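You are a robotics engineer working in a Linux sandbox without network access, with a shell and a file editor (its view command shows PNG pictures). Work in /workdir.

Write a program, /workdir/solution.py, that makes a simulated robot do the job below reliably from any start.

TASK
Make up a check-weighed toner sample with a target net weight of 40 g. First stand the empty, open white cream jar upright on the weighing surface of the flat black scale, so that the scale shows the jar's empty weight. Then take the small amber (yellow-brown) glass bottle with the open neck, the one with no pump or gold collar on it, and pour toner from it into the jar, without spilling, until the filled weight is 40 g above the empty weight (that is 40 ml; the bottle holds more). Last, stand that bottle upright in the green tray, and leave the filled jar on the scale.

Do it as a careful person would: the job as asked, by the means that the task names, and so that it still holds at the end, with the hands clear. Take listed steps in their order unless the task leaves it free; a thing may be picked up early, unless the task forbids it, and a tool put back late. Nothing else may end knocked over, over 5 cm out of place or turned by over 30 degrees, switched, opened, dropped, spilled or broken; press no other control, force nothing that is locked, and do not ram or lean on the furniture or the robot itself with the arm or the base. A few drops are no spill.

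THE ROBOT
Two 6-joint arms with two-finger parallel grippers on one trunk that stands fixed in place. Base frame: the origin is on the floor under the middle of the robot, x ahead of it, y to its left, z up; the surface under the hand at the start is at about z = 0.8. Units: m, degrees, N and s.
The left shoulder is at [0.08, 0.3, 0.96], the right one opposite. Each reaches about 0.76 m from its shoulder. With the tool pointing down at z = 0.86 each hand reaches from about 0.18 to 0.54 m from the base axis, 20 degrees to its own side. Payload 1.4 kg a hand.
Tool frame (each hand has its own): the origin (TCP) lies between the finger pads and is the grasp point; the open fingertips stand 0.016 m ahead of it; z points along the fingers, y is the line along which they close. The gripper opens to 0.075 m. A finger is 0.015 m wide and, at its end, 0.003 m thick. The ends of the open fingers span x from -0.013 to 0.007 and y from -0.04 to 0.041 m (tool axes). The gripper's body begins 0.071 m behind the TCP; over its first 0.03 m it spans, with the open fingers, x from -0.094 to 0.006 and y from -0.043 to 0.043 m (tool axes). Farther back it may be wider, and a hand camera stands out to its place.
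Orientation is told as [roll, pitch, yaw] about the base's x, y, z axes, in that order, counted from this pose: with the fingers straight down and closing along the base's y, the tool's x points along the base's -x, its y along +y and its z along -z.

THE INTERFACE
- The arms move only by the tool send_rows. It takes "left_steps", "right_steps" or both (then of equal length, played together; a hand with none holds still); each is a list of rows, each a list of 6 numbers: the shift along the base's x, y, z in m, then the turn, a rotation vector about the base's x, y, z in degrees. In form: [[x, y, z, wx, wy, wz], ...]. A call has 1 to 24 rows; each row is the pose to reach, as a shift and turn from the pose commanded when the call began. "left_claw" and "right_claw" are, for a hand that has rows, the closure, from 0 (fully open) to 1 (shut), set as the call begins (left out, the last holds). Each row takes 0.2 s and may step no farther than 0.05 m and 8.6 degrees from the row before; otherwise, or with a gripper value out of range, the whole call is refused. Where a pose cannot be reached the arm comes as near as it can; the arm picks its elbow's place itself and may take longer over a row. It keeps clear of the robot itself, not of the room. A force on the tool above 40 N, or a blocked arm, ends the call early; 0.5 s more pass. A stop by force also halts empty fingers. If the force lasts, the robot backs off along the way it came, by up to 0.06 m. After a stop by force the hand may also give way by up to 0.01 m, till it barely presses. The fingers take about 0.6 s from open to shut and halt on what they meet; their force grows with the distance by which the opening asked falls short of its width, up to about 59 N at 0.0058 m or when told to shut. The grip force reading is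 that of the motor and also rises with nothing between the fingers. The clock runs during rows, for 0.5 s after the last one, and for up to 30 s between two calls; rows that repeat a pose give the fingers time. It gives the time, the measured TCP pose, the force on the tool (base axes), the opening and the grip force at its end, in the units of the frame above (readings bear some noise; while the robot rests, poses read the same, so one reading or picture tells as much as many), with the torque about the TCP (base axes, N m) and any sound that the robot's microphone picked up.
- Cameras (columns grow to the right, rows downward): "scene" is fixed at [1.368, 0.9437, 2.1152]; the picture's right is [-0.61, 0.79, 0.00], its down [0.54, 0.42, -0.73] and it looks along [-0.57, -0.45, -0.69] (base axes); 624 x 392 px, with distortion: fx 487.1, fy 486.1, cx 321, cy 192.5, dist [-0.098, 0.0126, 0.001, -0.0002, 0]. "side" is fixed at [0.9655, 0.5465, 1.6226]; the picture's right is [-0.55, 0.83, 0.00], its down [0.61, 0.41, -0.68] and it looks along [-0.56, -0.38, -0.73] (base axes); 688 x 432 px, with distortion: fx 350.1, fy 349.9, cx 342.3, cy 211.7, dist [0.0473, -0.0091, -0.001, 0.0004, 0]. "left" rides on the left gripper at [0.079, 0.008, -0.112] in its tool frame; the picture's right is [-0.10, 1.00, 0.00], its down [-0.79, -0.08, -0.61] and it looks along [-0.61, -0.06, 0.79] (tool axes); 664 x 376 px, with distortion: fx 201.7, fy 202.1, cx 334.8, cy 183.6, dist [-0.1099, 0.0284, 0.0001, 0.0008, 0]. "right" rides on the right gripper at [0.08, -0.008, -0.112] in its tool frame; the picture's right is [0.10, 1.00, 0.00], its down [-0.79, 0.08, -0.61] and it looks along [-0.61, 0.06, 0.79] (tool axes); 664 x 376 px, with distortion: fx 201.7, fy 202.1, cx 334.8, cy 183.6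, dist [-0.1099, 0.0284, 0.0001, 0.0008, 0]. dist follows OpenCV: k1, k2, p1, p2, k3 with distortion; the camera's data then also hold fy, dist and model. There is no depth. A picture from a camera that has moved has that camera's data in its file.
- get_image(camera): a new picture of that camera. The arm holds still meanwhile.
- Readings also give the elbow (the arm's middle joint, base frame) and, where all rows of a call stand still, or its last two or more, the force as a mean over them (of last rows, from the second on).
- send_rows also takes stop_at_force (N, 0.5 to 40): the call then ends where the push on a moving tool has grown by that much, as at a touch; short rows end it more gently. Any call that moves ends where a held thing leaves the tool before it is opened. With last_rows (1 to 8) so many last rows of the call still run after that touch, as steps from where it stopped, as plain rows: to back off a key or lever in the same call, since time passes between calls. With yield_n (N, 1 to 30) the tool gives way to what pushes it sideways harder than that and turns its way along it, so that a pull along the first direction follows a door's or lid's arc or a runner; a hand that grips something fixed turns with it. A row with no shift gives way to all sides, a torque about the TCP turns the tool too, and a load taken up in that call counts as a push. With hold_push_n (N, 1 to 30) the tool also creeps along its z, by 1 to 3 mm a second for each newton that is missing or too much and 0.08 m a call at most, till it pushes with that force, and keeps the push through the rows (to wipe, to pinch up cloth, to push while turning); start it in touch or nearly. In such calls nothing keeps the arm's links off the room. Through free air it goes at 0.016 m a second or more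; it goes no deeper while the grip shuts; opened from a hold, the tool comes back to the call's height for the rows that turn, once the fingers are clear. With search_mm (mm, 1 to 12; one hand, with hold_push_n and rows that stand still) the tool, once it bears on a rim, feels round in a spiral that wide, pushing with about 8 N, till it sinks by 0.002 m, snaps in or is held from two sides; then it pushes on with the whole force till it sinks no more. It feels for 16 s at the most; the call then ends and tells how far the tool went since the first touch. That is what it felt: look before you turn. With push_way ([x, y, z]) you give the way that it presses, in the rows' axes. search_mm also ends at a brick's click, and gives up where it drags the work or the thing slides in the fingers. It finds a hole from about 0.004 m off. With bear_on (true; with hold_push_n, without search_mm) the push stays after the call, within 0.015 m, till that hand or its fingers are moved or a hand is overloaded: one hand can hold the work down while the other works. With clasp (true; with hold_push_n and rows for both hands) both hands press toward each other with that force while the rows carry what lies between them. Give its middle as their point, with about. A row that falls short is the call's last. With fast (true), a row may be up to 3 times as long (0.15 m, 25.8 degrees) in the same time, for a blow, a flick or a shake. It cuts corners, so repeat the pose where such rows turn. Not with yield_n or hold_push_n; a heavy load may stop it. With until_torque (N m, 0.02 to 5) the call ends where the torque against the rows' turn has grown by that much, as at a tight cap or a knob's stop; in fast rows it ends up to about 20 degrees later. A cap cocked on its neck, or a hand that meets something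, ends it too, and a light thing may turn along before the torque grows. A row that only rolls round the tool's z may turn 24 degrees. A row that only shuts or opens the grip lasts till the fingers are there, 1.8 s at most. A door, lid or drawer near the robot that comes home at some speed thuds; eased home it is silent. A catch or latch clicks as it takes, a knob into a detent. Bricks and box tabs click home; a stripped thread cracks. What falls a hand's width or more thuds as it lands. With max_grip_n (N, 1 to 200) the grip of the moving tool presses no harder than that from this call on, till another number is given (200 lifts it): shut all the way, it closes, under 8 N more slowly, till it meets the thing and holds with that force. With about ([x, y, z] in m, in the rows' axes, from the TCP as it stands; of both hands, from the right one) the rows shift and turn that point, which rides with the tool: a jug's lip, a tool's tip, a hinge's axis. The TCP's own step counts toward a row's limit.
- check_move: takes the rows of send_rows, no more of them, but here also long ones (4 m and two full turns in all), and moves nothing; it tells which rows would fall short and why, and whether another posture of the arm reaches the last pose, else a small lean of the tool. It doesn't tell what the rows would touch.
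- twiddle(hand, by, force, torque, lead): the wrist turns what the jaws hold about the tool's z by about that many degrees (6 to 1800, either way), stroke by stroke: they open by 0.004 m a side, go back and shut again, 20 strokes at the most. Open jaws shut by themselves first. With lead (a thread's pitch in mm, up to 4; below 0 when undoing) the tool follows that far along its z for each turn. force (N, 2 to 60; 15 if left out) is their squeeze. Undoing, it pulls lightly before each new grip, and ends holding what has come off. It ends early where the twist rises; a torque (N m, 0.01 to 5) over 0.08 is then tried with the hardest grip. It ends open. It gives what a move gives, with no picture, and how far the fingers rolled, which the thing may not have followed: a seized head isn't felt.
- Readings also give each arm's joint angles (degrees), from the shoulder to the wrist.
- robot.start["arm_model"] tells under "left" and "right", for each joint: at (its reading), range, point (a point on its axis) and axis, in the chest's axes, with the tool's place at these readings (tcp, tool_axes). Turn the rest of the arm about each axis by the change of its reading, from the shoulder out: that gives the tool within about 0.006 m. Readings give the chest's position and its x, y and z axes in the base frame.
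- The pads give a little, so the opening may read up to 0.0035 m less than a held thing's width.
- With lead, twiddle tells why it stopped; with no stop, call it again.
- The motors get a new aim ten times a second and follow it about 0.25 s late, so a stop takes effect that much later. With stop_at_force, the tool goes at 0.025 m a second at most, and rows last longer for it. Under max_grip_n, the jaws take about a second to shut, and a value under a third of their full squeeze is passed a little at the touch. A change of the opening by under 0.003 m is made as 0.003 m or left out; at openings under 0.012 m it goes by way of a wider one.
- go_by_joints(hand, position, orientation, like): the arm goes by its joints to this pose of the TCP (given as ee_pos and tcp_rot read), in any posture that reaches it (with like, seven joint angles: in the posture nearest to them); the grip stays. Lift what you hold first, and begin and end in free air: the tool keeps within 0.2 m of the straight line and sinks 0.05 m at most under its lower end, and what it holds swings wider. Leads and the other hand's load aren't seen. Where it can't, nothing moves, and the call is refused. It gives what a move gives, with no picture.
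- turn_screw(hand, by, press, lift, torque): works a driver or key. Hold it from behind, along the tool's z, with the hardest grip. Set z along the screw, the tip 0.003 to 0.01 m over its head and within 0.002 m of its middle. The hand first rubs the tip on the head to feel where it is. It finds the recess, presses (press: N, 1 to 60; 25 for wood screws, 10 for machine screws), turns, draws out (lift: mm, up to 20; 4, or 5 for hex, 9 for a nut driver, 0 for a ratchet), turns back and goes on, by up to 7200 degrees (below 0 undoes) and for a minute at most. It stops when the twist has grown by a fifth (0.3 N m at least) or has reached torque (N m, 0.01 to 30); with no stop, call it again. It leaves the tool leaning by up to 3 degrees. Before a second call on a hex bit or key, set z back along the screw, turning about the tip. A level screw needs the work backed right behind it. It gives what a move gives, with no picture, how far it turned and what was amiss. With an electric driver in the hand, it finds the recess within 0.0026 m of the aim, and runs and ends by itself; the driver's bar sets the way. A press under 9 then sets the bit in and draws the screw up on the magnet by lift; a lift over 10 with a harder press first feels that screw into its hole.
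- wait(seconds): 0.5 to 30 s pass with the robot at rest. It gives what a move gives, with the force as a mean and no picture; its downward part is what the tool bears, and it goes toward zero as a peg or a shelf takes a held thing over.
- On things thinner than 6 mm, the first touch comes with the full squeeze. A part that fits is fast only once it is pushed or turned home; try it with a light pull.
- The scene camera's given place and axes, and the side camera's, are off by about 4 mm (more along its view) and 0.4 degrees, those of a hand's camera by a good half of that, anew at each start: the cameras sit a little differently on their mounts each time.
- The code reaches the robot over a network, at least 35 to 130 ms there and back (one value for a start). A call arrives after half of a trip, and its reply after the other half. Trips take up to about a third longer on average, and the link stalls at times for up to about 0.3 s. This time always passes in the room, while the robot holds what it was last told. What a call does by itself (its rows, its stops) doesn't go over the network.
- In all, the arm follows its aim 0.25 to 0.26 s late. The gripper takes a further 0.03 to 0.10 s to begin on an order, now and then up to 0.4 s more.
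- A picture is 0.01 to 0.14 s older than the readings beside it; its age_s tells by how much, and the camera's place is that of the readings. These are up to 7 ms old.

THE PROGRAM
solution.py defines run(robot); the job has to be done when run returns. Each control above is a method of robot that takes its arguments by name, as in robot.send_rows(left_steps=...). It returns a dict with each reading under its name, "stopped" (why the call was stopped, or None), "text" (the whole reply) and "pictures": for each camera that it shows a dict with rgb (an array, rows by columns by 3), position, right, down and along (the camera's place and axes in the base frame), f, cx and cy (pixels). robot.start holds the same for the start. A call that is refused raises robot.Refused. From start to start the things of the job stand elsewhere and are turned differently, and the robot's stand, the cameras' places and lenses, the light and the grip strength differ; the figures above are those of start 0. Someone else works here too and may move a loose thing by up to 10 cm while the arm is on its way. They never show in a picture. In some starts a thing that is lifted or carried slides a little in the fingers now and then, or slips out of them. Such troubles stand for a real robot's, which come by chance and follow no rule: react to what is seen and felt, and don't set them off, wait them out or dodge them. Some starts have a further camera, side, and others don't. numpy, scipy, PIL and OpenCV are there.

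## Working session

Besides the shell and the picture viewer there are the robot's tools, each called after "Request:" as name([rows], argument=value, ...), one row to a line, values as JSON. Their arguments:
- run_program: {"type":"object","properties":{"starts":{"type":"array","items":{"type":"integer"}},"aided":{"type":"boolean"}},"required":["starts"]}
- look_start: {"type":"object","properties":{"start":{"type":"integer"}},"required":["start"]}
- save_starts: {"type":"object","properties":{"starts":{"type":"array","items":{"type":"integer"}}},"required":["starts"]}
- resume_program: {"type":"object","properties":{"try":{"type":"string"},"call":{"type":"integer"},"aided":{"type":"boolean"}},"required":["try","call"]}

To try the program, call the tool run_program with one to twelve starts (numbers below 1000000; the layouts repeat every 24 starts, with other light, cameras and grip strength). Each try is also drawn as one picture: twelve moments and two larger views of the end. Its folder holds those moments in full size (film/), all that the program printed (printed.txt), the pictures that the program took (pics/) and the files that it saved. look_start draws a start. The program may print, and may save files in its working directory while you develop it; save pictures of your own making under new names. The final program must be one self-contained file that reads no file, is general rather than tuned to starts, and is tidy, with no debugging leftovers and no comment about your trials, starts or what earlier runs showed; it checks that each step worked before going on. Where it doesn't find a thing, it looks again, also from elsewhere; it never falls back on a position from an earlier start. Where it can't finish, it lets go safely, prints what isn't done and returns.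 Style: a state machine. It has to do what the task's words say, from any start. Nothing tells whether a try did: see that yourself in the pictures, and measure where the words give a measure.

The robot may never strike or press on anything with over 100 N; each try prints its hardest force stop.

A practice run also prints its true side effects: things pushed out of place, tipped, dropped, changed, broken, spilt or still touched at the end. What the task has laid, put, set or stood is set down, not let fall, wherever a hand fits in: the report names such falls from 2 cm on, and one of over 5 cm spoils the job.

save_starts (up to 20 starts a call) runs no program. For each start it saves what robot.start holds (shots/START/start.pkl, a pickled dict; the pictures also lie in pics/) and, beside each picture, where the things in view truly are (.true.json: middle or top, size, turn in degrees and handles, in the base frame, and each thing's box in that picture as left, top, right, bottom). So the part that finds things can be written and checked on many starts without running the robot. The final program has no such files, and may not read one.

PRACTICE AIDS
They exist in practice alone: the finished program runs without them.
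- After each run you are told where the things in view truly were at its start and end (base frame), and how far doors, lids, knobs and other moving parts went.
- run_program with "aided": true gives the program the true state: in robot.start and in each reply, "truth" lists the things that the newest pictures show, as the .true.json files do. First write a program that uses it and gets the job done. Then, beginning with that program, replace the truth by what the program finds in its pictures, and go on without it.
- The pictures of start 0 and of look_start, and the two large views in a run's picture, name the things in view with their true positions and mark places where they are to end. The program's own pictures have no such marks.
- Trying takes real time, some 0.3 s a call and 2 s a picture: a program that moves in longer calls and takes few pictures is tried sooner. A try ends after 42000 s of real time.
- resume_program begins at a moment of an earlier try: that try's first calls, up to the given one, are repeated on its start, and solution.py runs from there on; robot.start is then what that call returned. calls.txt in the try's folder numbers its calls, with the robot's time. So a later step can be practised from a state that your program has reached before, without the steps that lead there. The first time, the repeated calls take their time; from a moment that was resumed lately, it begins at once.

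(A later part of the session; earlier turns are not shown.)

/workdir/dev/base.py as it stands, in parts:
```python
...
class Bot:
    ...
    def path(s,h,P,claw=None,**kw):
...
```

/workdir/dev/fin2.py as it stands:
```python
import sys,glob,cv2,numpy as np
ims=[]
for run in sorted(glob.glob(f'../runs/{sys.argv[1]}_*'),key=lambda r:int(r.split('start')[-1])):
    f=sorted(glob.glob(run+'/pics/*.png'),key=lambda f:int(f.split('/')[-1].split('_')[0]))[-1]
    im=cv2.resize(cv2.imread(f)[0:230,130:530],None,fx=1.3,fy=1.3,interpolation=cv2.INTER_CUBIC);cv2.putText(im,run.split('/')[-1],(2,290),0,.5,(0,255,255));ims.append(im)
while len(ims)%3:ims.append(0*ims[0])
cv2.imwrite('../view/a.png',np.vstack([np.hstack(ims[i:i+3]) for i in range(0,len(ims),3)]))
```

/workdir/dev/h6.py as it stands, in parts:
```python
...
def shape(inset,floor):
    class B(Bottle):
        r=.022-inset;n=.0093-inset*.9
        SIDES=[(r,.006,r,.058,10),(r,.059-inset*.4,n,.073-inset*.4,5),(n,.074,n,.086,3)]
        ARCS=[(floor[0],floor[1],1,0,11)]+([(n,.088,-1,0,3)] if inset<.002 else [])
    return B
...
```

View /workdir/view/a.png

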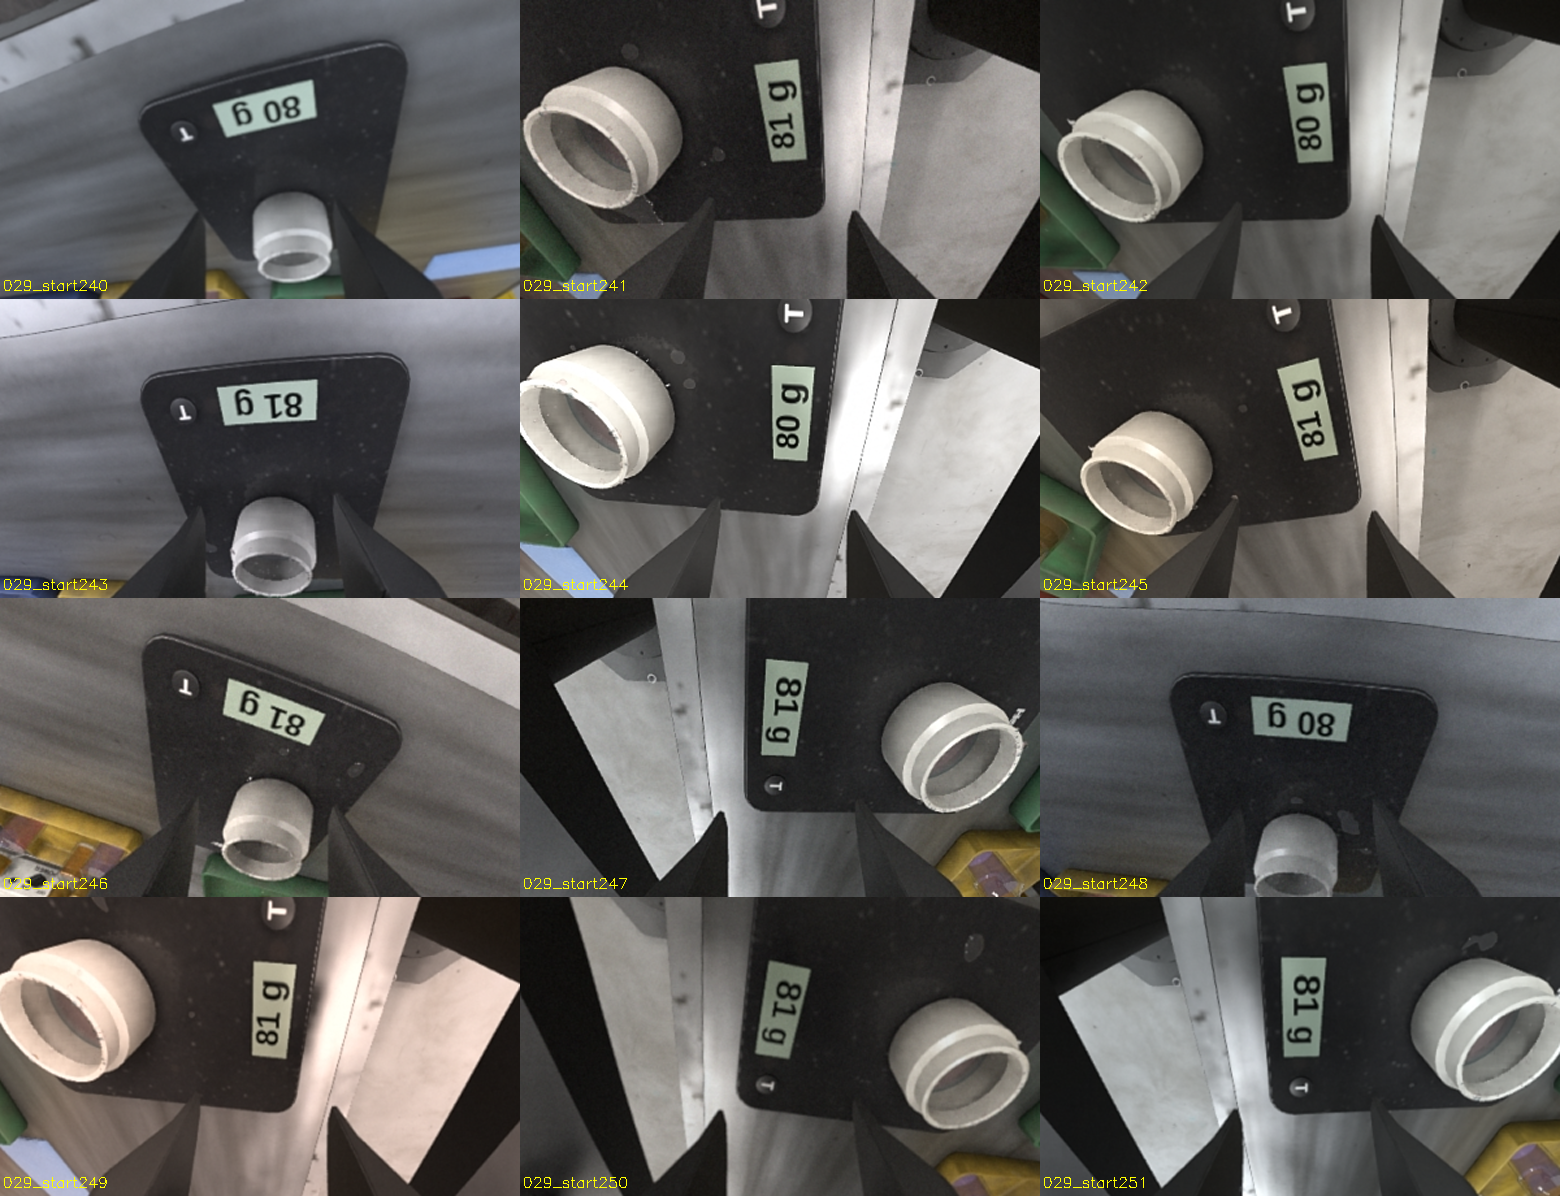

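Request:
run_program(starts=[252,253,254,255,256,257,258,259,260,261,262,263])

```text
start 252: the program ran to its end; ended at 356 s after 305 calls; force stops 0; side effects: none; picture: runs/030_start252/film.png
truly, at the start (base frame, m): cream jar middle [0.48, -0.455, 0.828], turned 32.0 degrees; check scale pan top [0.482, -0.134, 0.818], turned -86.0 degrees; perfume bottle middle [0.382, 0.217, 0.844], turned -27.0 degrees; green pass tray top [0.739, -0.073, 0.804], turned 95.0 degrees; check scale tare button middle [0.382, -0.195, 0.819], slid to -0.0 (shut 0.0, open 0.002); check scale middle [0.464, -0.135, 0.809], turned -86.0 degrees; bottle collar middle [0.669, -0.287, 0.892], turned -168.0 degrees; crimped bottle middle [0.669, -0.287, 0.851], turned -168.0 degrees; bottle collar middle [0.677, -0.417, 0.892], turned -116.0 degrees; crimped bottle middle [0.677, -0.417, 0.851], turned -116.0 degrees; collar tray middle [0.708, -0.35, 0.817], turned -86.0 degrees; wiping cloth middle [0.71, 0.171, 0.801], its own corners [[0.75, 0.274, 0.801], [0.748, 0.274, 0.803], [0.758, 0.076, 0.803], [0.76, 0.075, 0.801]], 54% lying open; bottle collar middle [0.743, -0.348, 0.892], turned -10.0 degrees; crimped bottle middle [0.743, -0.348, 0.851], turned -10.0 degrees; perfume bottle middle [0.682, -0.562, 0.848], turned 76.0 degrees; pass tray middle [0.739, -0.073, 0.817], turned 95.0 degrees
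truly, at the end (base frame, m): cream jar middle [0.487, -0.131, 0.846], turned 65.0 degrees; perfume bottle middle [0.719, -0.138, 0.848], turned -51.0 degrees; green pass tray top [0.739, -0.073, 0.804], turned 95.0 degrees; check scale tare button middle [0.382, -0.195, 0.819], slid to -0.0 (shut 0.0, open 0.002); bottle collar middle [0.677, -0.417, 0.892], turned -116.0 degrees; perfume bottle middle [0.682, -0.562, 0.848], turned 76.0 degrees; crimped bottle middle [0.677, -0.417, 0.851], turned -116.0 degrees
truly, parts that move: check scale tare button slides from 0 (shut) to 2 (open) mm: -0 at the start, -0 to -0 on the way, -0 at the end
pick_jar: the jar is not seen where it was
The empty jar weighs 40 g.
Done: the jar on the scale holds 40 g, and the bottle stands in the tray.

start 253: the program ran to its end; ended at 441 s after 354 calls; force stops 0; side effects: none; picture: runs/030_start253/film.png
truly, at the start (base frame, m): cream jar middle [0.351, -0.227, 0.828], turned 142.0 degrees; check scale pan top [0.43, 0.034, 0.818], turned -85.0 degrees; perfume bottle middle [0.336, 0.263, 0.844], turned -121.0 degrees; green pass tray top [0.696, 0.096, 0.804], turned 32.0 degrees; bottle collar middle [0.633, -0.243, 0.892], turned -114.0 degrees; crimped bottle middle [0.633, -0.243, 0.851], turned -114.0 degrees; perfume bottle middle [0.641, -0.388, 0.848], turned 78.0 degrees; wiping cloth middle [0.649, 0.346, 0.801], its own corners [[0.685, 0.45, 0.801], [0.684, 0.449, 0.803], [0.699, 0.252, 0.803], [0.702, 0.251, 0.801]], 54% lying open; check scale middle [0.412, 0.033, 0.809], turned -85.0 degrees; check scale tare button middle [0.331, -0.03, 0.819], slid to -0.0 (shut 0.0, open 0.002); bottle collar middle [0.621,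 -0.114, 0.892], turned -167.0 degrees; crimped bottle middle [0.621, -0.114, 0.851], turned -167.0 degrees; collar tray middle [0.662, -0.175, 0.817], turned -85.0 degrees; bottle collar middle [0.697, -0.172, 0.892], turned -9.0 degrees; crimped bottle middle [0.697, -0.172, 0.851], turned -9.0 degrees; perfume bottle middle [0.653, -0.507, 0.848], turned 58.0 degrees
truly, at the end (base frame, m): cream jar middle [0.431, 0.042, 0.846], turned -146.0 degrees; check scale pan top [0.43, 0.034, 0.818], turned -85.0 degrees; perfume bottle middle [0.65, 0.035, 0.848], turned -177.0 degrees; green pass tray top [0.696, 0.096, 0.804], turned 32.0 degrees; perfume bottle middle [0.653, -0.507, 0.848], turned 58.0 degrees; perfume bottle middle [0.641, -0.388, 0.848], turned 78.0 degrees; jar lid middle [0.656, -0.658, 0.851], turned 66.0 degrees; cream jar middle [0.656, -0.658, 0.828], turned 66.0 degrees; bottle tray middle [0.687, -0.444, 0.817], turned -85.0 degrees; bottle collar middle [0.633, -0.243, 0.892], turned -114.0 degrees
truly, parts that move: check scale tare button slides from 0 (shut) to 2 (open) mm: -0 at the start, -0 to -0 on the way, -0 at the end
pick_jar: the jar is not seen where it was
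The empty jar weighs 40 g.
pour: the bottle slipped out of the right hand
pour: the left arm was stopped on its way
Done: the jar on the scale holds 40 g, and the bottle stands in the tray.

start 254: the program ran to its end; ended at 310 s after 282 calls; force stops 0; side effects: none; picture: runs/030_start254/film.png
truly, at the start (base frame, m): cream jar middle [0.481, -0.262, 0.828], turned 162.0 degrees; check scale pan top [0.506, 0.076, 0.818], turned -93.0 degrees; perfume bottle middle [0.577, 0.315, 0.844], turned 143.0 degrees; green pass tray top [0.725, 0.11, 0.804], turned 97.0 degrees; check scale middle [0.488, 0.077, 0.809], turned -93.0 degrees; perfume bottle middle [0.652, -0.374, 0.848], turned 69.0 degrees; bottle collar middle [0.666, -0.229, 0.892], turned -123.0 degrees; check scale tare button middle [0.399, 0.027, 0.819], slid to -0.0 (shut 0.0, open 0.002); crimped bottle middle [0.666, -0.229, 0.851], turned -123.0 degrees; perfume bottle middle [0.645, -0.493, 0.848], turned 50.0 degrees; bottle tray middle [0.689, -0.436, 0.817], turned -93.0 degrees; bottle collar middle [0.673, -0.099, 0.892], turned -175.0 degrees; collar tray middle [0.704, -0.166, 0.817], turned -93.0 degrees; crimped bottle middle [0.673, -0.099, 0.851], turned -175.0 degrees; perfume bottle middle [0.732, -0.378, 0.848], turned 174.0 degrees; bottle collar middle [0.739, -0.168, 0.892], turned -17.0 degrees
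truly, at the end (base frame, m): cream jar middle [0.512, 0.073, 0.846], turned -163.0 degrees; check scale pan top [0.506, 0.076, 0.818], turned -93.0 degrees; perfume bottle middle [0.706, 0.14, 0.848], turned 118.0 degrees; green pass tray top [0.725, 0.11, 0.804], turned 97.0 degrees; jar lid middle [0.627, -0.643, 0.851], turned 57.0 degrees; perfume bottle middle [0.645, -0.493, 0.848], turned 50.0 degrees; cream jar middle [0.627, -0.643, 0.828], turned 57.0 degrees; perfume bottle middle [0.652, -0.374, 0.848], turned 69.0 degrees
truly, parts that move: check scale tare button slides from 0 (shut) to 2 (open) mm: -0 at the start, -0 to -0 on the way, -0 at the end
The empty jar weighs 40 g.
Done: the jar on the scale holds 40 g, and the bottle stands in the tray.

start 255: the program ran to its end; ended at 356 s after 307 calls; force stops 0; side effects: none; picture: runs/030_start255/film.png
truly, at the start (base frame, m): cream jar middle [0.537, -0.191, 0.828], turned 53.0 degrees; check scale pan top [0.476, 0.004, 0.818], turned -88.0 degrees; perfume bottle middle [0.398, 0.185, 0.844], turned -47.0 degrees; green pass tray top [0.717, 0.049, 0.804], turned 90.0 degrees; check scale tare button middle [0.374, -0.055, 0.819], slid to -0.0 (shut 0.0, open 0.002); bottle collar middle [0.664, -0.285, 0.892], turned -117.0 degrees; crimped bottle middle [0.664, -0.285, 0.851], turned -117.0 degrees; perfume bottle middle [0.664, -0.43, 0.848], turned 75.0 degrees; bottle collar middle [0.659, -0.155, 0.892], turned -170.0 degrees; crimped bottle middle [0.659, -0.155, 0.851], turned -170.0 degrees; check scale middle [0.458, 0.003, 0.809], turned -88.0 degrees; collar tray middle [0.696, -0.218, 0.817], turned -88.0 degrees; wiping cloth middle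 [0.713, 0.303, 0.801], its own corners [[0.755, 0.405, 0.801], [0.753, 0.404, 0.803], [0.758, 0.206, 0.803], [0.76, 0.205, 0.801]], 54% lying open; bottle collar middle [0.731, -0.217, 0.892], turned -12.0 degrees; crimped bottle middle [0.731, -0.217, 0.851], turned -12.0 degrees; bottle tray middle [0.706, -0.488, 0.817], turned -88.0 degrees
truly, at the end (base frame, m): cream jar middle [0.481, 0.007, 0.846], turned 77.0 degrees; check scale pan top [0.476, 0.004, 0.818], turned -88.0 degrees; perfume bottle middle [0.692, -0.008, 0.848], turned -75.0 degrees; green pass tray top [0.717, 0.049, 0.804], turned 90.0 degrees; perfume bottle middle [0.668, -0.55, 0.848], turned 55.0 degrees; perfume bottle middle [0.664, -0.43, 0.848], turned 75.0 degrees; jar lid middle [0.664, -0.7, 0.851], turned 63.0 degrees; bottle collar middle [0.664, -0.285, 0.892], turned -117.0 degrees
truly, parts that move: check scale tare button slides from 0 (shut) to 2 (open) mm: -0 at the start, -0 to -0 on the way, -0 at the end
The empty jar weighs 40 g.
Done: the jar on the scale holds 40 g, and the bottle stands in the tray.

start 256: the program ran to its end; ended at 365 s after 314 calls; force stops 0; side effects: none; picture: runs/030_start256/film.png
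truly, at the start (base frame, m): cream jar middle [0.73, -0.216, 0.828], turned 35.0 degrees; check scale pan top [0.599, 0.043, 0.818], turned -51.0 degrees; perfume bottle middle [0.335, 0.255, 0.844], turned -137.0 degrees; green pass tray top [0.755, 0.273, 0.804], turned -136.0 degrees; wiping cloth middle [0.606, 0.424, 0.801], its own corners [[0.578, 0.531, 0.801], [0.577, 0.53, 0.803], [0.7, 0.375, 0.803], [0.703, 0.375, 0.801]], 54% lying open; check scale tare button middle [0.554, -0.065, 0.819], slid to -0.0 (shut 0.0, open 0.002); check scale middle [0.586, 0.032, 0.809], turned -51.0 degrees; pass tray middle [0.755, 0.273, 0.817], turned -136.0 degrees
truly, at the end (base frame, m): cream jar middle [0.568, 0.045, 0.846], turned 63.0 degrees; check scale pan top [0.599, 0.043, 0.818], turned -51.0 degrees; perfume bottle middle [0.724, 0.264, 0.848], turned -74.0 degrees; green pass tray top [0.755, 0.273, 0.804], turned -136.0 degrees; wiping cloth middle [0.606, 0.424, 0.801], its own corners [[0.578, 0.531, 0.801], [0.577, 0.53, 0.803], [0.7, 0.375, 0.803], [0.703, 0.375, 0.801]], 54% lying open
truly, parts that move: check scale tare button slides from 0 (shut) to 2 (open) mm: -0 at the start, -0 to -0 on the way, -0 at the end
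The empty jar weighs 40 g.
Done: the jar on the scale holds 41 g, and the bottle stands in the tray.

start 257: the program ran to its end; ended at 379 s after 310 calls; force stops 0; side effects: none; picture: runs/030_start257/film.png
truly, at the start (base frame, m): cream jar middle [0.301, -0.113, 0.828], turned 91.0 degrees; check scale pan top [0.367, 0.022, 0.818], turned -90.0 degrees; perfume bottle middle [0.283, 0.149, 0.844], turned -117.0 degrees; green pass tray top [0.638, 0.045, 0.804], turned 96.0 degrees; bottle collar middle [0.545, -0.272, 0.892], turned -119.0 degrees; crimped bottle middle [0.545, -0.272, 0.851], turned -119.0 degrees; perfume bottle middle [0.541, -0.417, 0.848], turned 73.0 degrees; bottle collar middle [0.545, -0.142, 0.892], turned -172.0 degrees; collar tray middle [0.58, -0.207, 0.817], turned -90.0 degrees; crimped bottle middle [0.545, -0.142, 0.851], turned -172.0 degrees; wiping cloth middle [0.613, 0.313, 0.801], its own corners [[0.659, 0.413, 0.801], [0.658, 0.413, 0.803], [0.655, 0.215, 0.803], [0.657, 0.214, 0.801]], 54% lying open; bottle collar middle [0.615, -0.207, 0.892], turned -14.0 degrees; crimped bottle middle [0.615, -0.207, 0.851], turned -14.0 degrees; perfume bottle middle [0.621, -0.417, 0.848], turned 178.0 degrees; bottle tray middle [0.581, -0.477, 0.817], turned -90.0 degrees; perfume bottle middle [0.541, -0.537, 0.848], turned 53.0 degrees
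truly, at the end (base frame, m): cream jar middle [0.371, 0.021, 0.846], turned 109.0 degrees; check scale pan top [0.367, 0.022, 0.818], turned -90.0 degrees; perfume bottle middle [0.61, 0.027, 0.848], turned -150.0 degrees; green pass tray top [0.638, 0.045, 0.804], turned 96.0 degrees; perfume bottle middle [0.541, -0.537, 0.848], turned 53.0 degrees; perfume bottle middle [0.541, -0.417, 0.848], turned 73.0 degrees; jar lid middle [0.531, -0.687, 0.851], turned 61.0 degrees; cream jar middle [0.531, -0.687, 0.828], turned 61.0 degrees; bottle tray middle [0.581, -0.477, 0.817], turned -90.0 degrees; perfume bottle middle [0.621, -0.537, 0.848], turned 116.0 degrees; bottle collar middle [0.545, -0.272, 0.892], turned -119.0 degrees; perfume bottle middle [0.621, -0.417, 0.848], turned 178.0 degrees; crimped bottle middle [0.545, -0.272, 0.851], turned -119.0 degrees; wiping cloth middle [0.613, 0.313, 0.801], its own corners [[0.659, 0.413, 0.801], [0.658, 0.413, 0.803], [0.655, 0.215, 0.803], [0.657, 0.214, 0.801]], 54% lying open
truly, parts that move: check scale tare button slides from 0 (shut) to 2 (open) mm: -0 at the start, -0 to -0 on the way, -0 at the end
The empty jar weighs 40 g.
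Done: the jar on the scale holds 40 g, and the bottle stands in the tray.

start 258: the program ran to its end; ended at 377 s after 302 calls; force stops 0; side effects: none; picture: runs/030_start258/film.png
truly, at the start (base frame, m): cream jar middle [0.322, -0.141, 0.828], turned -158.0 degrees; check scale pan top [0.424, 0.045, 0.818], turned -92.0 degrees; perfume bottle middle [0.386, 0.181, 0.844], turned 149.0 degrees; green pass tray top [0.707, 0.065, 0.804], turned -9.0 degrees; bottle collar middle [0.589, -0.257, 0.892], turned -122.0 degrees; crimped bottle middle [0.589, -0.257, 0.851], turned -122.0 degrees; perfume bottle middle [0.578, -0.402, 0.848], turned 70.0 degrees; bottle collar middle [0.594, -0.127, 0.892], turned -174.0 degrees; check scale middle [0.406, 0.046, 0.809], turned -92.0 degrees; collar tray middle [0.626, -0.193, 0.817], turned -92.0 degrees; crimped bottle middle [0.594, -0.127, 0.851], turned -174.0 degrees; bottle tray middle [0.615, -0.463, 0.817], turned -92.0 degrees; perfume bottle middle [0.658, -0.405, 0.848], turned 175.0 degrees; bottle collar middle [0.661, -0.195, 0.892], turned -16.0 degrees; perfume bottle middle [0.573, -0.521, 0.848], turned 51.0 degrees; crimped bottle middle [0.661, -0.195, 0.851], turned -16.0 degrees
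truly, at the end (base frame, m): cream jar middle [0.429, 0.05, 0.846], turned -135.0 degrees; perfume bottle middle [0.696, 0.066, 0.848], turned 167.0 degrees; green pass tray top [0.707, 0.065, 0.804], turned -9.0 degrees; perfume bottle middle [0.573, -0.521, 0.848], turned 51.0 degrees; jar lid middle [0.557, -0.671, 0.851], turned 58.0 degrees; perfume bottle middle [0.578, -0.402, 0.848], turned 70.0 degrees; cream jar middle [0.557, -0.671, 0.828], turned 58.0 degrees; bottle tray middle [0.615, -0.463, 0.817], turned -92.0 degrees; perfume bottle middle [0.653, -0.525, 0.848], turned 114.0 degrees; bottle collar middle [0.589, -0.257, 0.892], turned -122.0 degrees; perfume bottle middle [0.658, -0.405, 0.848], turned 175.0 degrees; crimped bottle middle [0.589, -0.257, 0.851], turned -122.0 degrees
truly, parts that move: check scale tare button slides from 0 (shut) to 2 (open) mm: -0 at the start, -0 to -0 on the way, -0 at the end
pick_jar: the jar is not seen where it was
The empty jar weighs 40 g.
Done: the jar on the scale holds 41 g, and the bottle stands in the tray.

start 259: the program ran to its end; ended at 369 s after 313 calls; force stops 0; side effects: none; picture: runs/030_start259/film.png
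truly, at the start (base frame, m): cream jar middle [0.654, -0.143, 0.828], turned 115.0 degrees; check scale pan top [0.609, 0.016, 0.818], turned -50.0 degrees; perfume bottle middle [0.422, 0.098, 0.844], turned -95.0 degrees; green pass tray top [0.792, 0.278, 0.804], turned -141.0 degrees; wiping cloth middle [0.614, 0.397, 0.801], its own corners [[0.585, 0.504, 0.801], [0.585, 0.502, 0.803], [0.709, 0.348, 0.803], [0.711, 0.349, 0.801]], 54% lying open; check scale tare button middle [0.564, -0.093, 0.819], slid to -0.0 (shut 0.0, open 0.002); check scale middle [0.595, 0.005, 0.809], turned -50.0 degrees; pass tray middle [0.792, 0.278, 0.817], turned -141.0 degrees
truly, at the end (base frame, m): cream jar middle [0.575, 0.018, 0.846], turned 132.0 degrees; check scale pan top [0.609, 0.016, 0.818], turned -50.0 degrees; perfume bottle middle [0.739, 0.249, 0.848], turned -62.0 degrees; green pass tray top [0.792, 0.278, 0.804], turned -141.0 degrees; wiping cloth middle [0.614, 0.397, 0.801], its own corners [[0.585, 0.504, 0.801], [0.585, 0.502, 0.803], [0.709, 0.348, 0.803], [0.711, 0.349, 0.801]], 54% lying open
truly, parts that move: check scale tare button slides from 0 (shut) to 2 (open) mm: -0 at the start, -0 to -0 on the way, -0 at the end
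The empty jar weighs 40 g.
pour: the left arm was stopped on its way
Done: the jar on the scale holds 40 g, and the bottle stands in the tray.

start 260: the program ran to its end; ended at 308 s after 274 calls; force stops 0; side effects: none; picture: runs/030_start260/film.png
truly, at the start (base frame, m): cream jar middle [0.35, -0.131, 0.828], turned -112.0 degrees; check scale pan top [0.404, 0.071, 0.818], turned -83.0 degrees; perfume bottle middle [0.332, 0.308, 0.844], turned 149.0 degrees; green pass tray top [0.68, 0.113, 0.804], turned 9.0 degrees; perfume bottle middle [0.625, -0.346, 0.848], turned 79.0 degrees; bottle collar middle [0.614, -0.201, 0.892], turned -113.0 degrees; crimped bottle middle [0.614, -0.201, 0.851], turned -113.0 degrees; check scale middle [0.386, 0.069, 0.809], turned -83.0 degrees; wiping cloth middle [0.616, 0.388, 0.801], its own corners [[0.65, 0.493, 0.801], [0.649, 0.492, 0.803], [0.669, 0.296, 0.803], [0.671, 0.294, 0.801]], 54% lying open; perfume bottle middle [0.639, -0.465, 0.848], turned 60.0 degrees; bottle tray middle [0.672, -0.401, 0.817], turned -83.0 degrees; bottle collar middle [0.599, -0.072, 0.892], turned -165.0 degrees; collar tray middle [0.641, -0.133, 0.817], turned -83.0 degrees; crimped bottle middle [0.599, -0.072, 0.851], turned -165.0 degrees; perfume bottle middle [0.705, -0.337, 0.848], turned -176.0 degrees; check scale tare button middle [0.307, 0.005, 0.819], slid to -0.0 (shut 0.0, open 0.002)
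truly, at the end (base frame, m): cream jar middle [0.409, 0.068, 0.846], turned -89.0 degrees; check scale pan top [0.404, 0.071, 0.818], turned -83.0 degrees; perfume bottle middle [0.629, 0.095, 0.848], turned 127.0 degrees; green pass tray top [0.68, 0.113, 0.804], turned 9.0 degrees; perfume bottle middle [0.639, -0.465, 0.848], turned 60.0 degrees; jar lid middle [0.646, -0.615, 0.851], turned 67.0 degrees; wiping cloth middle [0.616, 0.388, 0.801], its own corners [[0.65, 0.493, 0.801], [0.649, 0.492, 0.803], [0.669, 0.296, 0.803], [0.671, 0.294, 0.801]], 54% lying open; cream jar middle [0.646, -0.615, 0.828], turned 67.0 degrees; perfume bottle middle [0.625, -0.346, 0.848], turned 79.0 degrees; bottle tray middle [0.672, -0.401, 0.817], turned -83.0 degrees
truly, parts that move: check scale tare button slides from 0 (shut) to 2 (open) mm: -0 at the start, -0 to -0 on the way, -0 at the end
The empty jar weighs 40 g.
Done: the jar on the scale holds 39 g, and the bottle stands in the tray.

start 261: the program ran to its end; ended at 328 s after 280 calls; force stops 0; side effects: none; picture: runs/030_start261/film.png
truly, at the start (base frame, m): cream jar middle [0.381, -0.517, 0.828], turned 144.0 degrees; check scale pan top [0.49, -0.209, 0.818], turned -93.0 degrees; perfume bottle middle [0.593, 0.111, 0.844], turned 114.0 degrees; green pass tray top [0.769, -0.176, 0.804], turned 77.0 degrees; check scale tare button middle [0.383, -0.258, 0.819], slid to -0.0 (shut 0.0, open 0.002); perfume bottle middle [0.635, -0.659, 0.848], turned 69.0 degrees; wiping cloth middle [0.755, 0.065, 0.801], its own corners [[0.806, 0.163, 0.801], [0.805, 0.162, 0.803], [0.79, -0.035, 0.803], [0.792, -0.036, 0.801]], 54% lying open
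truly, at the end (base frame, m): cream jar middle [0.487, -0.2, 0.846], turned -169.0 degrees; check scale pan top [0.49, -0.209, 0.818], turned -93.0 degrees; perfume bottle middle [0.738, -0.187, 0.848], turned 104.0 degrees; green pass tray top [0.769, -0.176, 0.804], turned 77.0 degrees; check scale tare button middle [0.383, -0.258, 0.819], slid to -0.0 (shut 0.0, open 0.002); bottle collar middle [0.649, -0.514, 0.892], turned -123.0 degrees; crimped bottle middle [0.649, -0.514, 0.851], turned -123.0 degrees; bottle collar middle [0.657, -0.385, 0.892], turned -175.0 degrees; perfume bottle middle [0.635, -0.659, 0.848], turned 69.0 degrees; check scale middle [0.472, -0.208, 0.809], turned -93.0 degrees; crimped bottle middle [0.657, -0.385, 0.851], turned -175.0 degrees; bottle collar middle [0.723, -0.454, 0.892], turned -17.0 degrees; collar tray middle [0.688, -0.452, 0.817], turned -93.0 degrees
truly, parts that move: check scale tare button slides from 0 (shut) to 2 (open) mm: -0 at the start, -0 to -0 on the way, -0 at the end
The empty jar weighs 40 g.
place_bottle: the bottle is not seen where it was
Done: the jar on the scale holds 40 g, and the bottle stands in the tray.

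start 262: the program ran to its end; ended at 340 s after 289 calls; force stops 0; side effects: none; picture: runs/030_start262/film.png
truly, at the start (base frame, m): cream jar middle [0.435, -0.253, 0.828], turned 136.0 degrees; check scale pan top [0.479, -0.008, 0.818], turned -94.0 degrees; perfume bottle middle [0.349, 0.286, 0.845], turned 167.0 degrees; green pass tray top [0.73, -0.04, 0.804], turned 176.0 degrees; bottle collar middle [0.636, -0.314, 0.892], turned -123.0 degrees; crimped bottle middle [0.636, -0.314, 0.851], turned -123.0 degrees; check scale tare button middle [0.371, -0.056, 0.819], slid to -0.0 (shut 0.0, open 0.002); bottle collar middle [0.644, -0.184, 0.892], turned -176.0 degrees; crimped bottle middle [0.644, -0.184, 0.851], turned -176.0 degrees; perfume bottle middle [0.621, -0.458, 0.848], turned 69.0 degrees; collar tray middle [0.675, -0.251, 0.817], turned -94.0 degrees; check scale middle [0.461, -0.007, 0.809], turned -94.0 degrees; bottle collar middle [0.71, -0.254, 0.892], turned -18.0 degrees; crimped bottle middle [0.71, -0.254, 0.851], turned -18.0 degrees; perfume bottle middle [0.701, -0.464, 0.848], turned 174.0 degrees; bottle tray middle [0.657, -0.521, 0.817], turned -94.0 degrees
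truly, at the end (base frame, m): cream jar middle [0.485, -0.004, 0.846], turned 168.0 degrees; perfume bottle middle [0.688, -0.039, 0.848], turned 143.0 degrees; green pass tray top [0.73, -0.04, 0.804], turned 176.0 degrees; perfume bottle middle [0.613, -0.578, 0.848], turned 49.0 degrees; perfume bottle middle [0.621, -0.458, 0.848], turned 69.0 degrees; jar lid middle [0.593, -0.727, 0.851], turned 57.0 degrees; cream jar middle [0.593, -0.727, 0.828], turned 57.0 degrees; bottle tray middle [0.657, -0.521, 0.817], turned -94.0 degrees; bottle collar middle [0.636, -0.314, 0.892], turned -123.0 degrees; crimped bottle middle [0.636, -0.314, 0.851], turned -123.0 degrees; perfume bottle middle [0.693, -0.583, 0.848], turned 112.0 degrees; perfume bottle middle [0.701, -0.464, 0.848], turned 174.0 degrees
truly, parts that move: check scale tare button slides from 0 (shut) to 2 (open) mm: -0 at the start, -0 to -0 on the way, -0 at the end; air rinser power switch turns from 0 (shut) to 90 (open) degrees: 90 at the start, 90 to 90 on the way, 90 at the end
The empty jar weighs 40 g.
Done: the jar on the scale holds 41 g, and the bottle stands in the tray.

start 263: the program ran to its end; ended at 341 s after 303 calls; force stops 0; side effects: none; picture: runs/030_start263/film.png
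truly, at the start (base frame, m): cream jar middle [0.419, -0.219, 0.828], turned -30.0 degrees; check scale pan top [0.457, 0.139, 0.818], turned -86.0 degrees; perfume bottle middle [0.511, 0.385, 0.844], turned -113.0 degrees; green pass tray top [0.75, 0.207, 0.804], turned 93.0 degrees; check scale middle [0.439, 0.138, 0.809], turned -86.0 degrees; check scale tare button middle [0.357, 0.077, 0.819], slid to -0.0 (shut 0.0, open 0.002); perfume bottle middle [0.658, -0.288, 0.848], turned 76.0 degrees; perfume bottle middle [0.666, -0.408, 0.848], turned 57.0 degrees; bottle collar middle [0.653, -0.143, 0.892], turned -116.0 degrees; crimped bottle middle [0.653, -0.143, 0.851], turned -116.0 degrees; bottle tray middle [0.702, -0.346, 0.817], turned -86.0 degrees; wiping cloth middle [0.684, 0.445, 0.801], its own corners [[0.723, 0.548, 0.801], [0.721, 0.548, 0.803], [0.732, 0.35, 0.803], [0.734, 0.349, 0.801]], 54% lying open; perfume bottle middle [0.738, -0.283, 0.848], turned -179.0 degrees; perfume bottle middle [0.746, -0.403, 0.848], turned 120.0 degrees; jar lid middle [0.666, -0.558, 0.851], turned 65.0 degrees; collar tray middle [0.684, -0.076, 0.817], turned -86.0 degrees
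truly, at the end (base frame, m): cream jar middle [0.465, 0.143, 0.846], turned 5.0 degrees; check scale pan top [0.457, 0.139, 0.818], turned -86.0 degrees; perfume bottle middle [0.738, 0.208, 0.848], turned -102.0 degrees; green pass tray top [0.75, 0.207, 0.804], turned 93.0 degrees; jar lid middle [0.666, -0.558, 0.851], turned 65.0 degrees; cream jar middle [0.666, -0.558, 0.828], turned 65.0 degrees; perfume bottle middle [0.666, -0.408, 0.848], turned 57.0 degrees; wiping cloth middle [0.684, 0.445, 0.801], its own corners [[0.723, 0.548, 0.801], [0.721, 0.548, 0.803], [0.732, 0.35, 0.803], [0.734, 0.349, 0.801]], 54% lying open
truly, parts that move: check scale tare button slides from 0 (shut) to 2 (open) mm: -0 at the start, -0 to -0 on the way, -0 at the end
The empty jar weighs 40 g.
pick_bottle: the bottle is not seen where it was
Done: the jar on the scale holds 41 g, and the bottle stands in the tray.
```

```bash
cd /workdir; md5sum solution.py /tmp/solution_029.py runs/030_start259/solution.py; cd dev; python fin2.py 030; cd ..; for r in 030_start253 030_start259 026_start163; do echo == $r; ls runs/$r; grep -n -i -E "stop|block|reach" runs/$r/calls.txt | head; tail -5 runs/$r/calls.txt; done
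```

```text
aac76fab15851439541e36ab23858e8d  solution.py
aac76fab15851439541e36ab23858e8d  /tmp/solution_029.py
aac76fab15851439541e36ab23858e8d  runs/030_start259/solution.py
== 030_start253
calls.txt
film
film.png
pics
printed.txt
solution.py
350 434.0 s get_image
351 435.3 s wait
352 435.4 s get_image
353 435.8 s check_move
354 440.6 s send_rows
== 030_start259
calls.txt
film
film.png
pics
printed.txt
solution.py
309 363.4 s get_image
310 364.7 s wait
311 364.8 s get_image
312 365.1 s check_move
313 369.2 s send_rows
== 026_start163
calls.txt
film
film.png
pics
printed.txt
solution.py
350 424.8 s get_image
351 426.2 s wait
352 426.3 s get_image
353 426.8 s check_move
354 431.0 s send_rows
```

View /workdir/view/a.png

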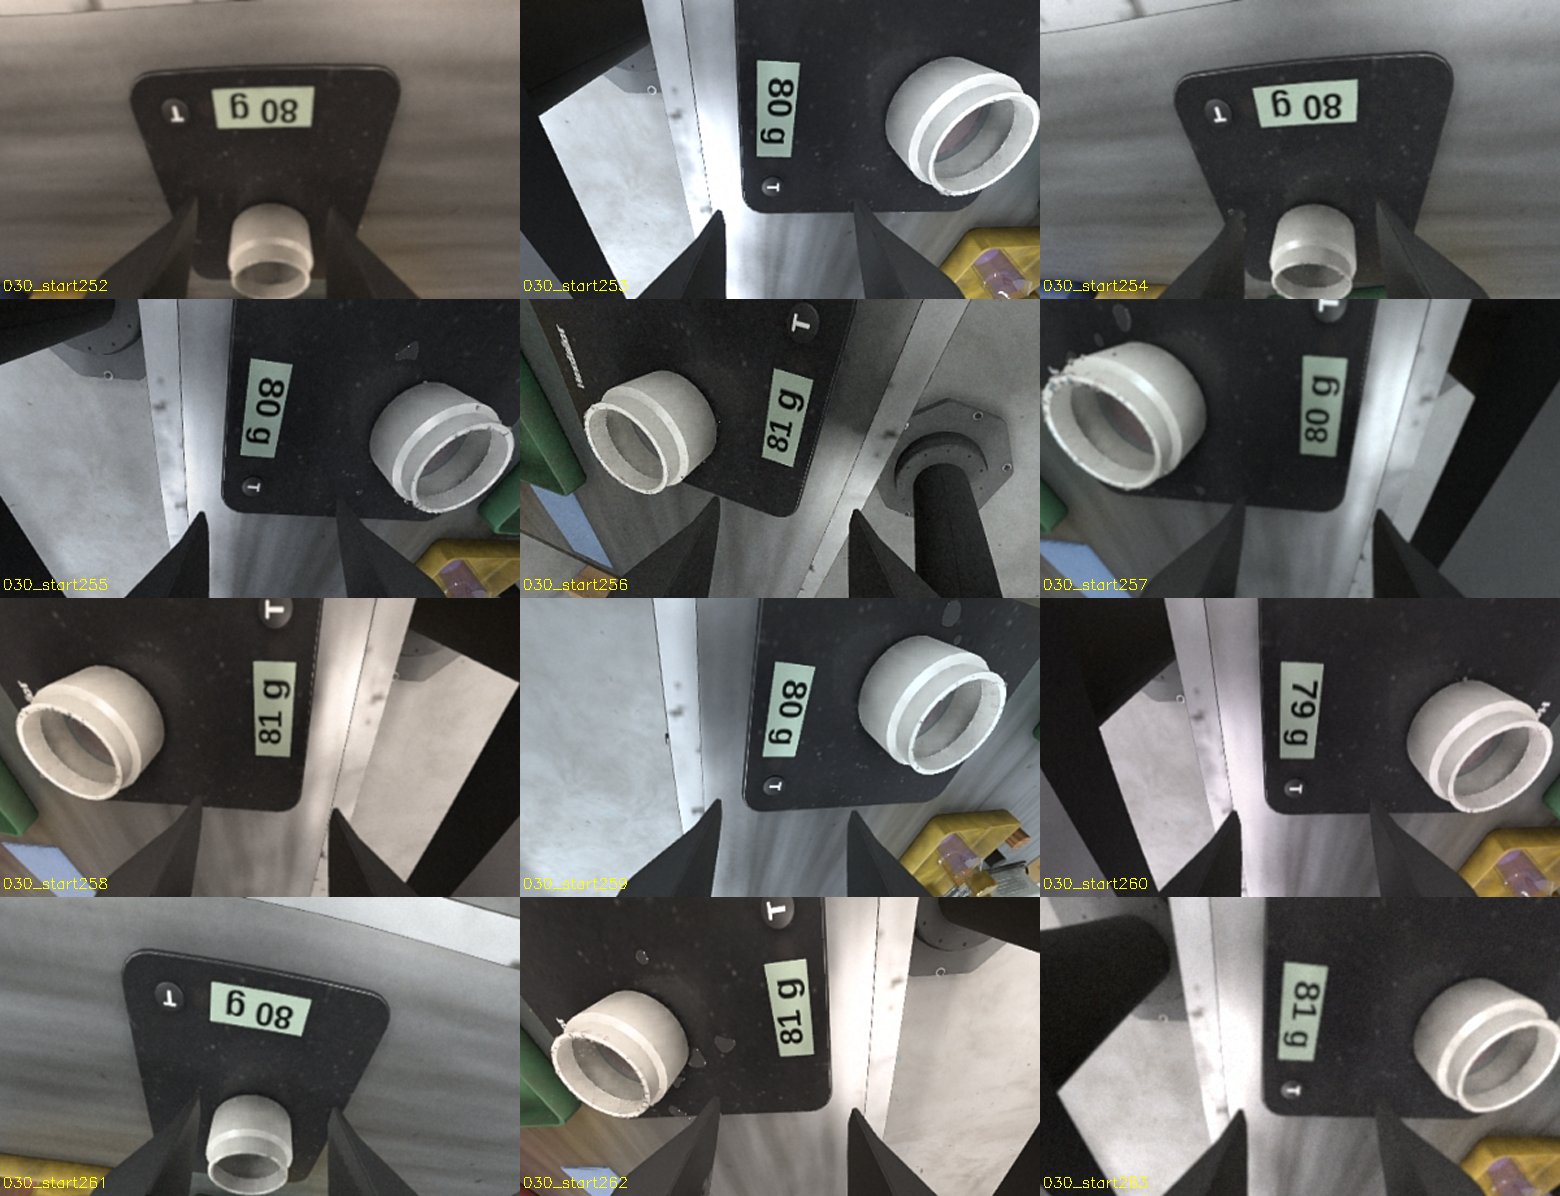

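```bash
cd /workdir; for r in 030_start259 030_start253; do echo == $r; python - $r <<'EOF'
import sys,glob,os
r=sys.argv[1]
pics={int(os.path.basename(f).split('_')[0]):os.path.basename(f).split('_')[1][:2] for f in glob.glob(f'runs/{r}/pics/*.png')}
L=[l.split() for l in open(f'runs/{r}/calls.txt')]
cams=[pics[k] for k in sorted(pics) if k>0]
keys=[k for k in sorted(pics) if k>0]
n=sum(l[3]=='get_image' for l in L); print(n,len(cams))
i=0;out=[];t0=0
for l in L:
    t=float(l[1])
    if l[3]=='get_image':
        s=f'{cams[i]}#{keys[i]}' if i<len(cams) else '?'; i+=1
    elif l[3]=='send_rows': s=f'[{l[0]}:rows {t-t0:.1f}]'
    else: s=l[3][:2]
    t0=t
    if int(l[0])>len(L)-135: out.append(s)
print(' '.join(out))
EOF
done
```

```text
== 030_start259
112 112
[179:rows 5.5] [180:rows 1.1] sc#207 si#208 le#209 ri#210 le#211 ch [187:rows 3.5] ri#214 ri#215 wa ri#217 wa ri#219 le#220 [195:rows 1.9] wa ri#223 wa ri#226 le#227 [201:rows 1.6] wa ri#230 wa ri#232 wa ri#234 wa ri#236 wa ri#238 wa ri#240 le#241 [215:rows 1.2] wa ri#244 wa ri#247 wa ri#249 le#250 [223:rows 1.0] wa ri#253 wa ri#255 wa ri#257 le#258 [231:rows 0.8] wa ri#261 wa ri#263 wa ri#265 [238:rows 2.4] ch [240:rows 2.0] ch [242:rows 3.5] ch [244:rows 5.4] [245:rows 1.4] le#275 ch [248:rows 5.4] [249:rows 1.6] sc#280 si#281 le#282 ri#283 le#284 ch [256:rows 5.4] [257:rows 1.0] ri#288 ri#289 wa ri#291 wa ri#293 [264:rows 1.0] wa ri#296 wa ri#298 wa ri#301 ch [272:rows 5.4] [273:rows 1.0] ch [275:rows 5.4] [276:rows 1.3] le#308 ch [279:rows 5.4] [280:rows 3.2] sc#313 si#314 le#315 ri#316 [285:rows 1.5] le#318 [287:rows 2.0] [288:rows 0.8] [289:rows 1.0] [290:rows 0.9] [291:rows 1.0] [292:rows 1.0] [293:rows 0.9] [294:rows 1.0] [295:rows 1.2] [296:rows 2.2] le#329 ch [299:rows 4.5] ch [301:rows 4.2] wa ri#336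 wa ri#338 wa ri#340 wa ri#342 wa ri#344 ch [313:rows 4.1]
== 030_start253
118 118
ri#249 [221:rows 1.5] ri#251 [223:rows 1.8] [224:rows 0.8] [225:rows 0.8] ri#255 [227:rows 1.0] [228:rows 0.8] ri#258 [230:rows 2.1] wa [232:rows 2.5] ri#263 ch [235:rows 5.4] [236:rows 1.0] ri#267 ch [239:rows 5.4] [240:rows 0.9] sc#271 si#272 le#273 ri#274 ri#275 ch [247:rows 5.4] [248:rows 2.0] le#279 le#280 wa le#282 wa le#284 ri#285 [256:rows 2.1] wa le#288 wa le#291 ri#292 [262:rows 1.7] wa le#295 wa le#297 wa le#299 wa le#301 ri#302 [272:rows 1.2] wa le#305 wa le#307 wa le#309 ri#310 [280:rows 0.9] wa le#313 wa le#315 wa le#318 ri#319 [288:rows 0.9] wa le#322 wa le#324 wa le#326 ri#327 [296:rows 0.9] wa le#330 wa le#332 wa le#334 [303:rows 2.6] wa le#337 wa le#339 wa le#341 ch [311:rows 1.2] ch ch [314:rows 5.4] [315:rows 0.8] ch [317:rows 5.4] [318:rows 3.6] sc#352 si#353 le#354 ri#355 [323:rows 1.4] ri#357 [325:rows 2.1] [326:rows 0.8] [327:rows 1.0] [328:rows 1.0] [329:rows 1.0] [330:rows 1.0] [331:rows 1.0] [332:rows 1.0] [333:rows 1.2] [334:rows 1.2] [335:rows 2.0] ri#369 ch [338:rows 2.0] ch [340:rows 5.2] ch [342:rows 4.8] wa le#378 wa le#380 wa le#382 wa le#384 wa le#386 ch [354:rows 4.8]
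```

```bash
cd /workdir; python - <<'EOF'
import glob,cv2,numpy as np
ims=[]
for run in sorted(glob.glob('runs/029_*')+glob.glob('runs/030_*')):
    f=sorted(glob.glob(run+'/film/*.png'))[-1]
    im=cv2.imread(f); h,w=im.shape[:2]
    im=cv2.resize(im[int(.15*h):int(.95*h),int(.15*w):int(.8*w)],(330,254),interpolation=cv2.INTER_AREA)
    cv2.putText(im,run[-3:],(2,248),0,.5,(0,255,255));ims.append(im)
cv2.imwrite('view/ends.png',np.vstack([np.hstack(ims[i:i+6]) for i in range(0,24,6)]))
EOF
```

```text
(no output)
```

View /workdir/view/ends.png

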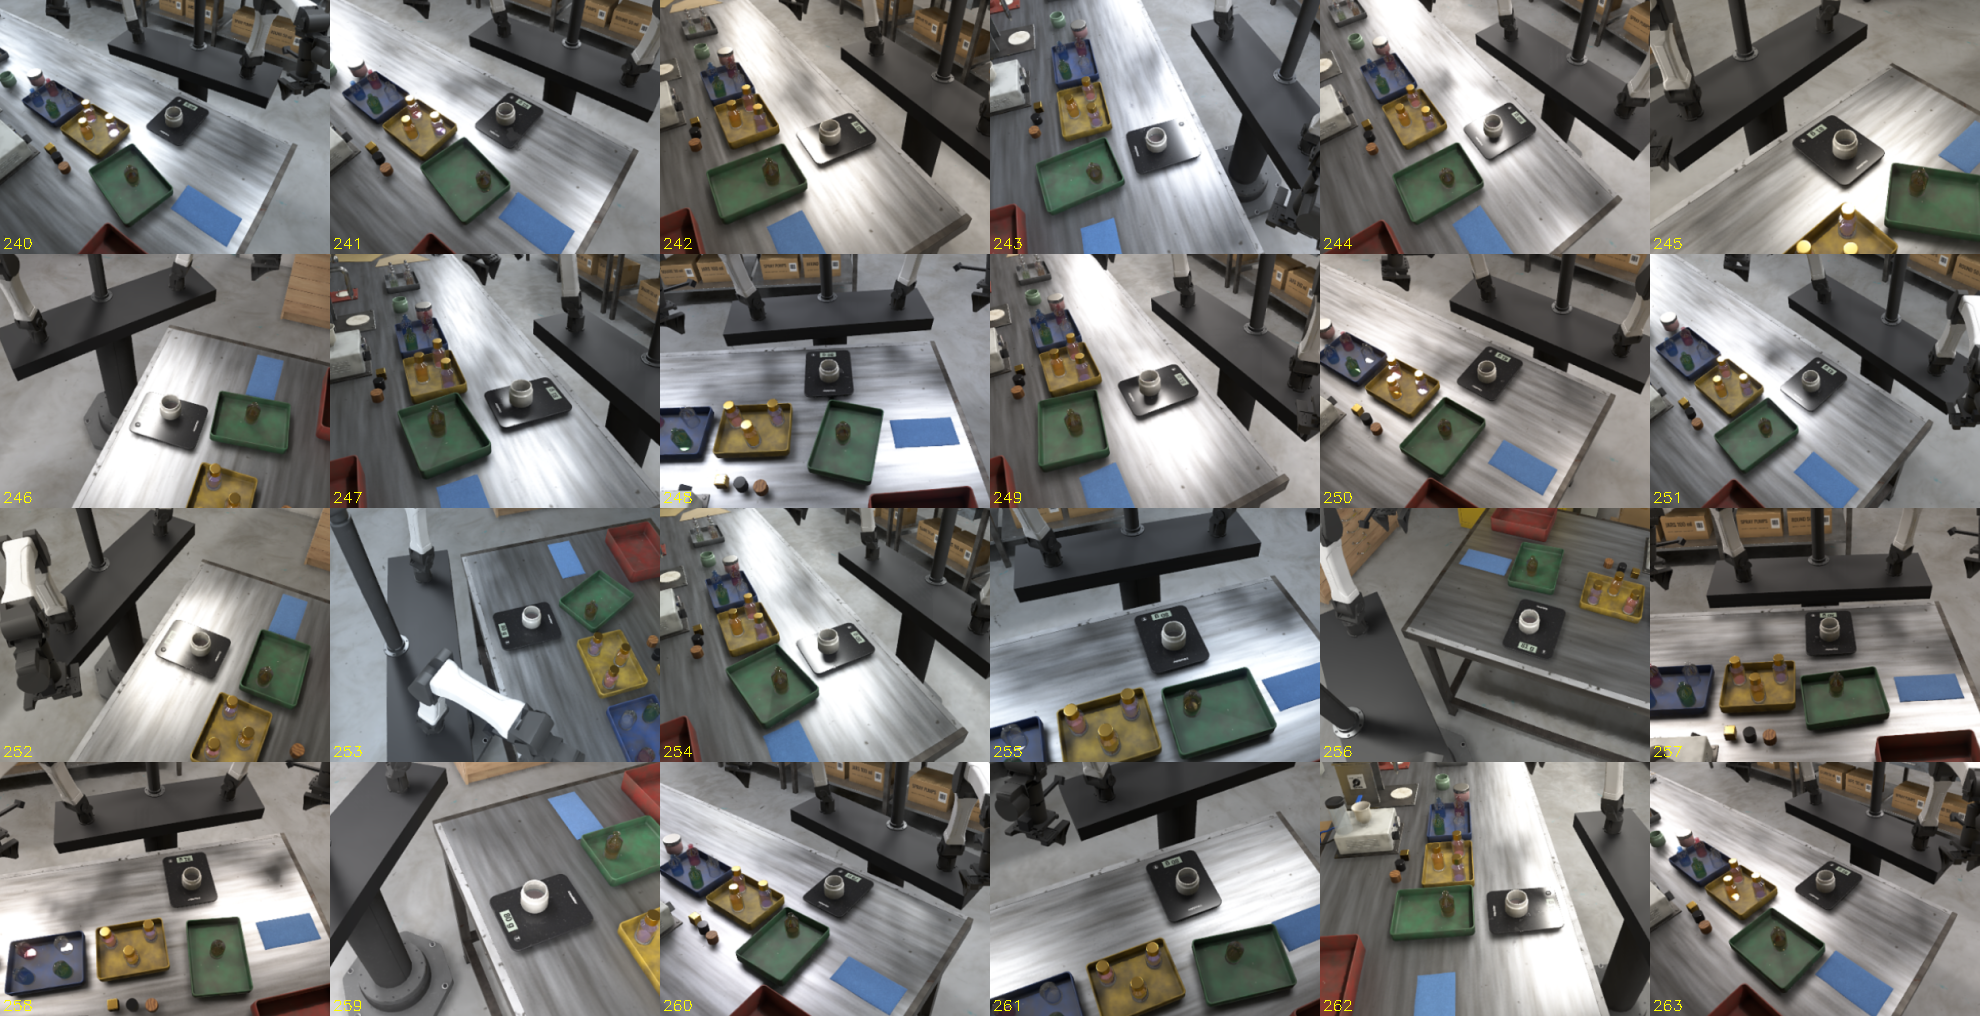

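```bash
cd /workdir; cp solution.py dev/solution_final.py; cat > solution.py <<'EOF'
def run(robot):
    print(robot.start["stopped"])
    print(robot.start["text"][:1500])
EOF
```

```text
(no output)
```

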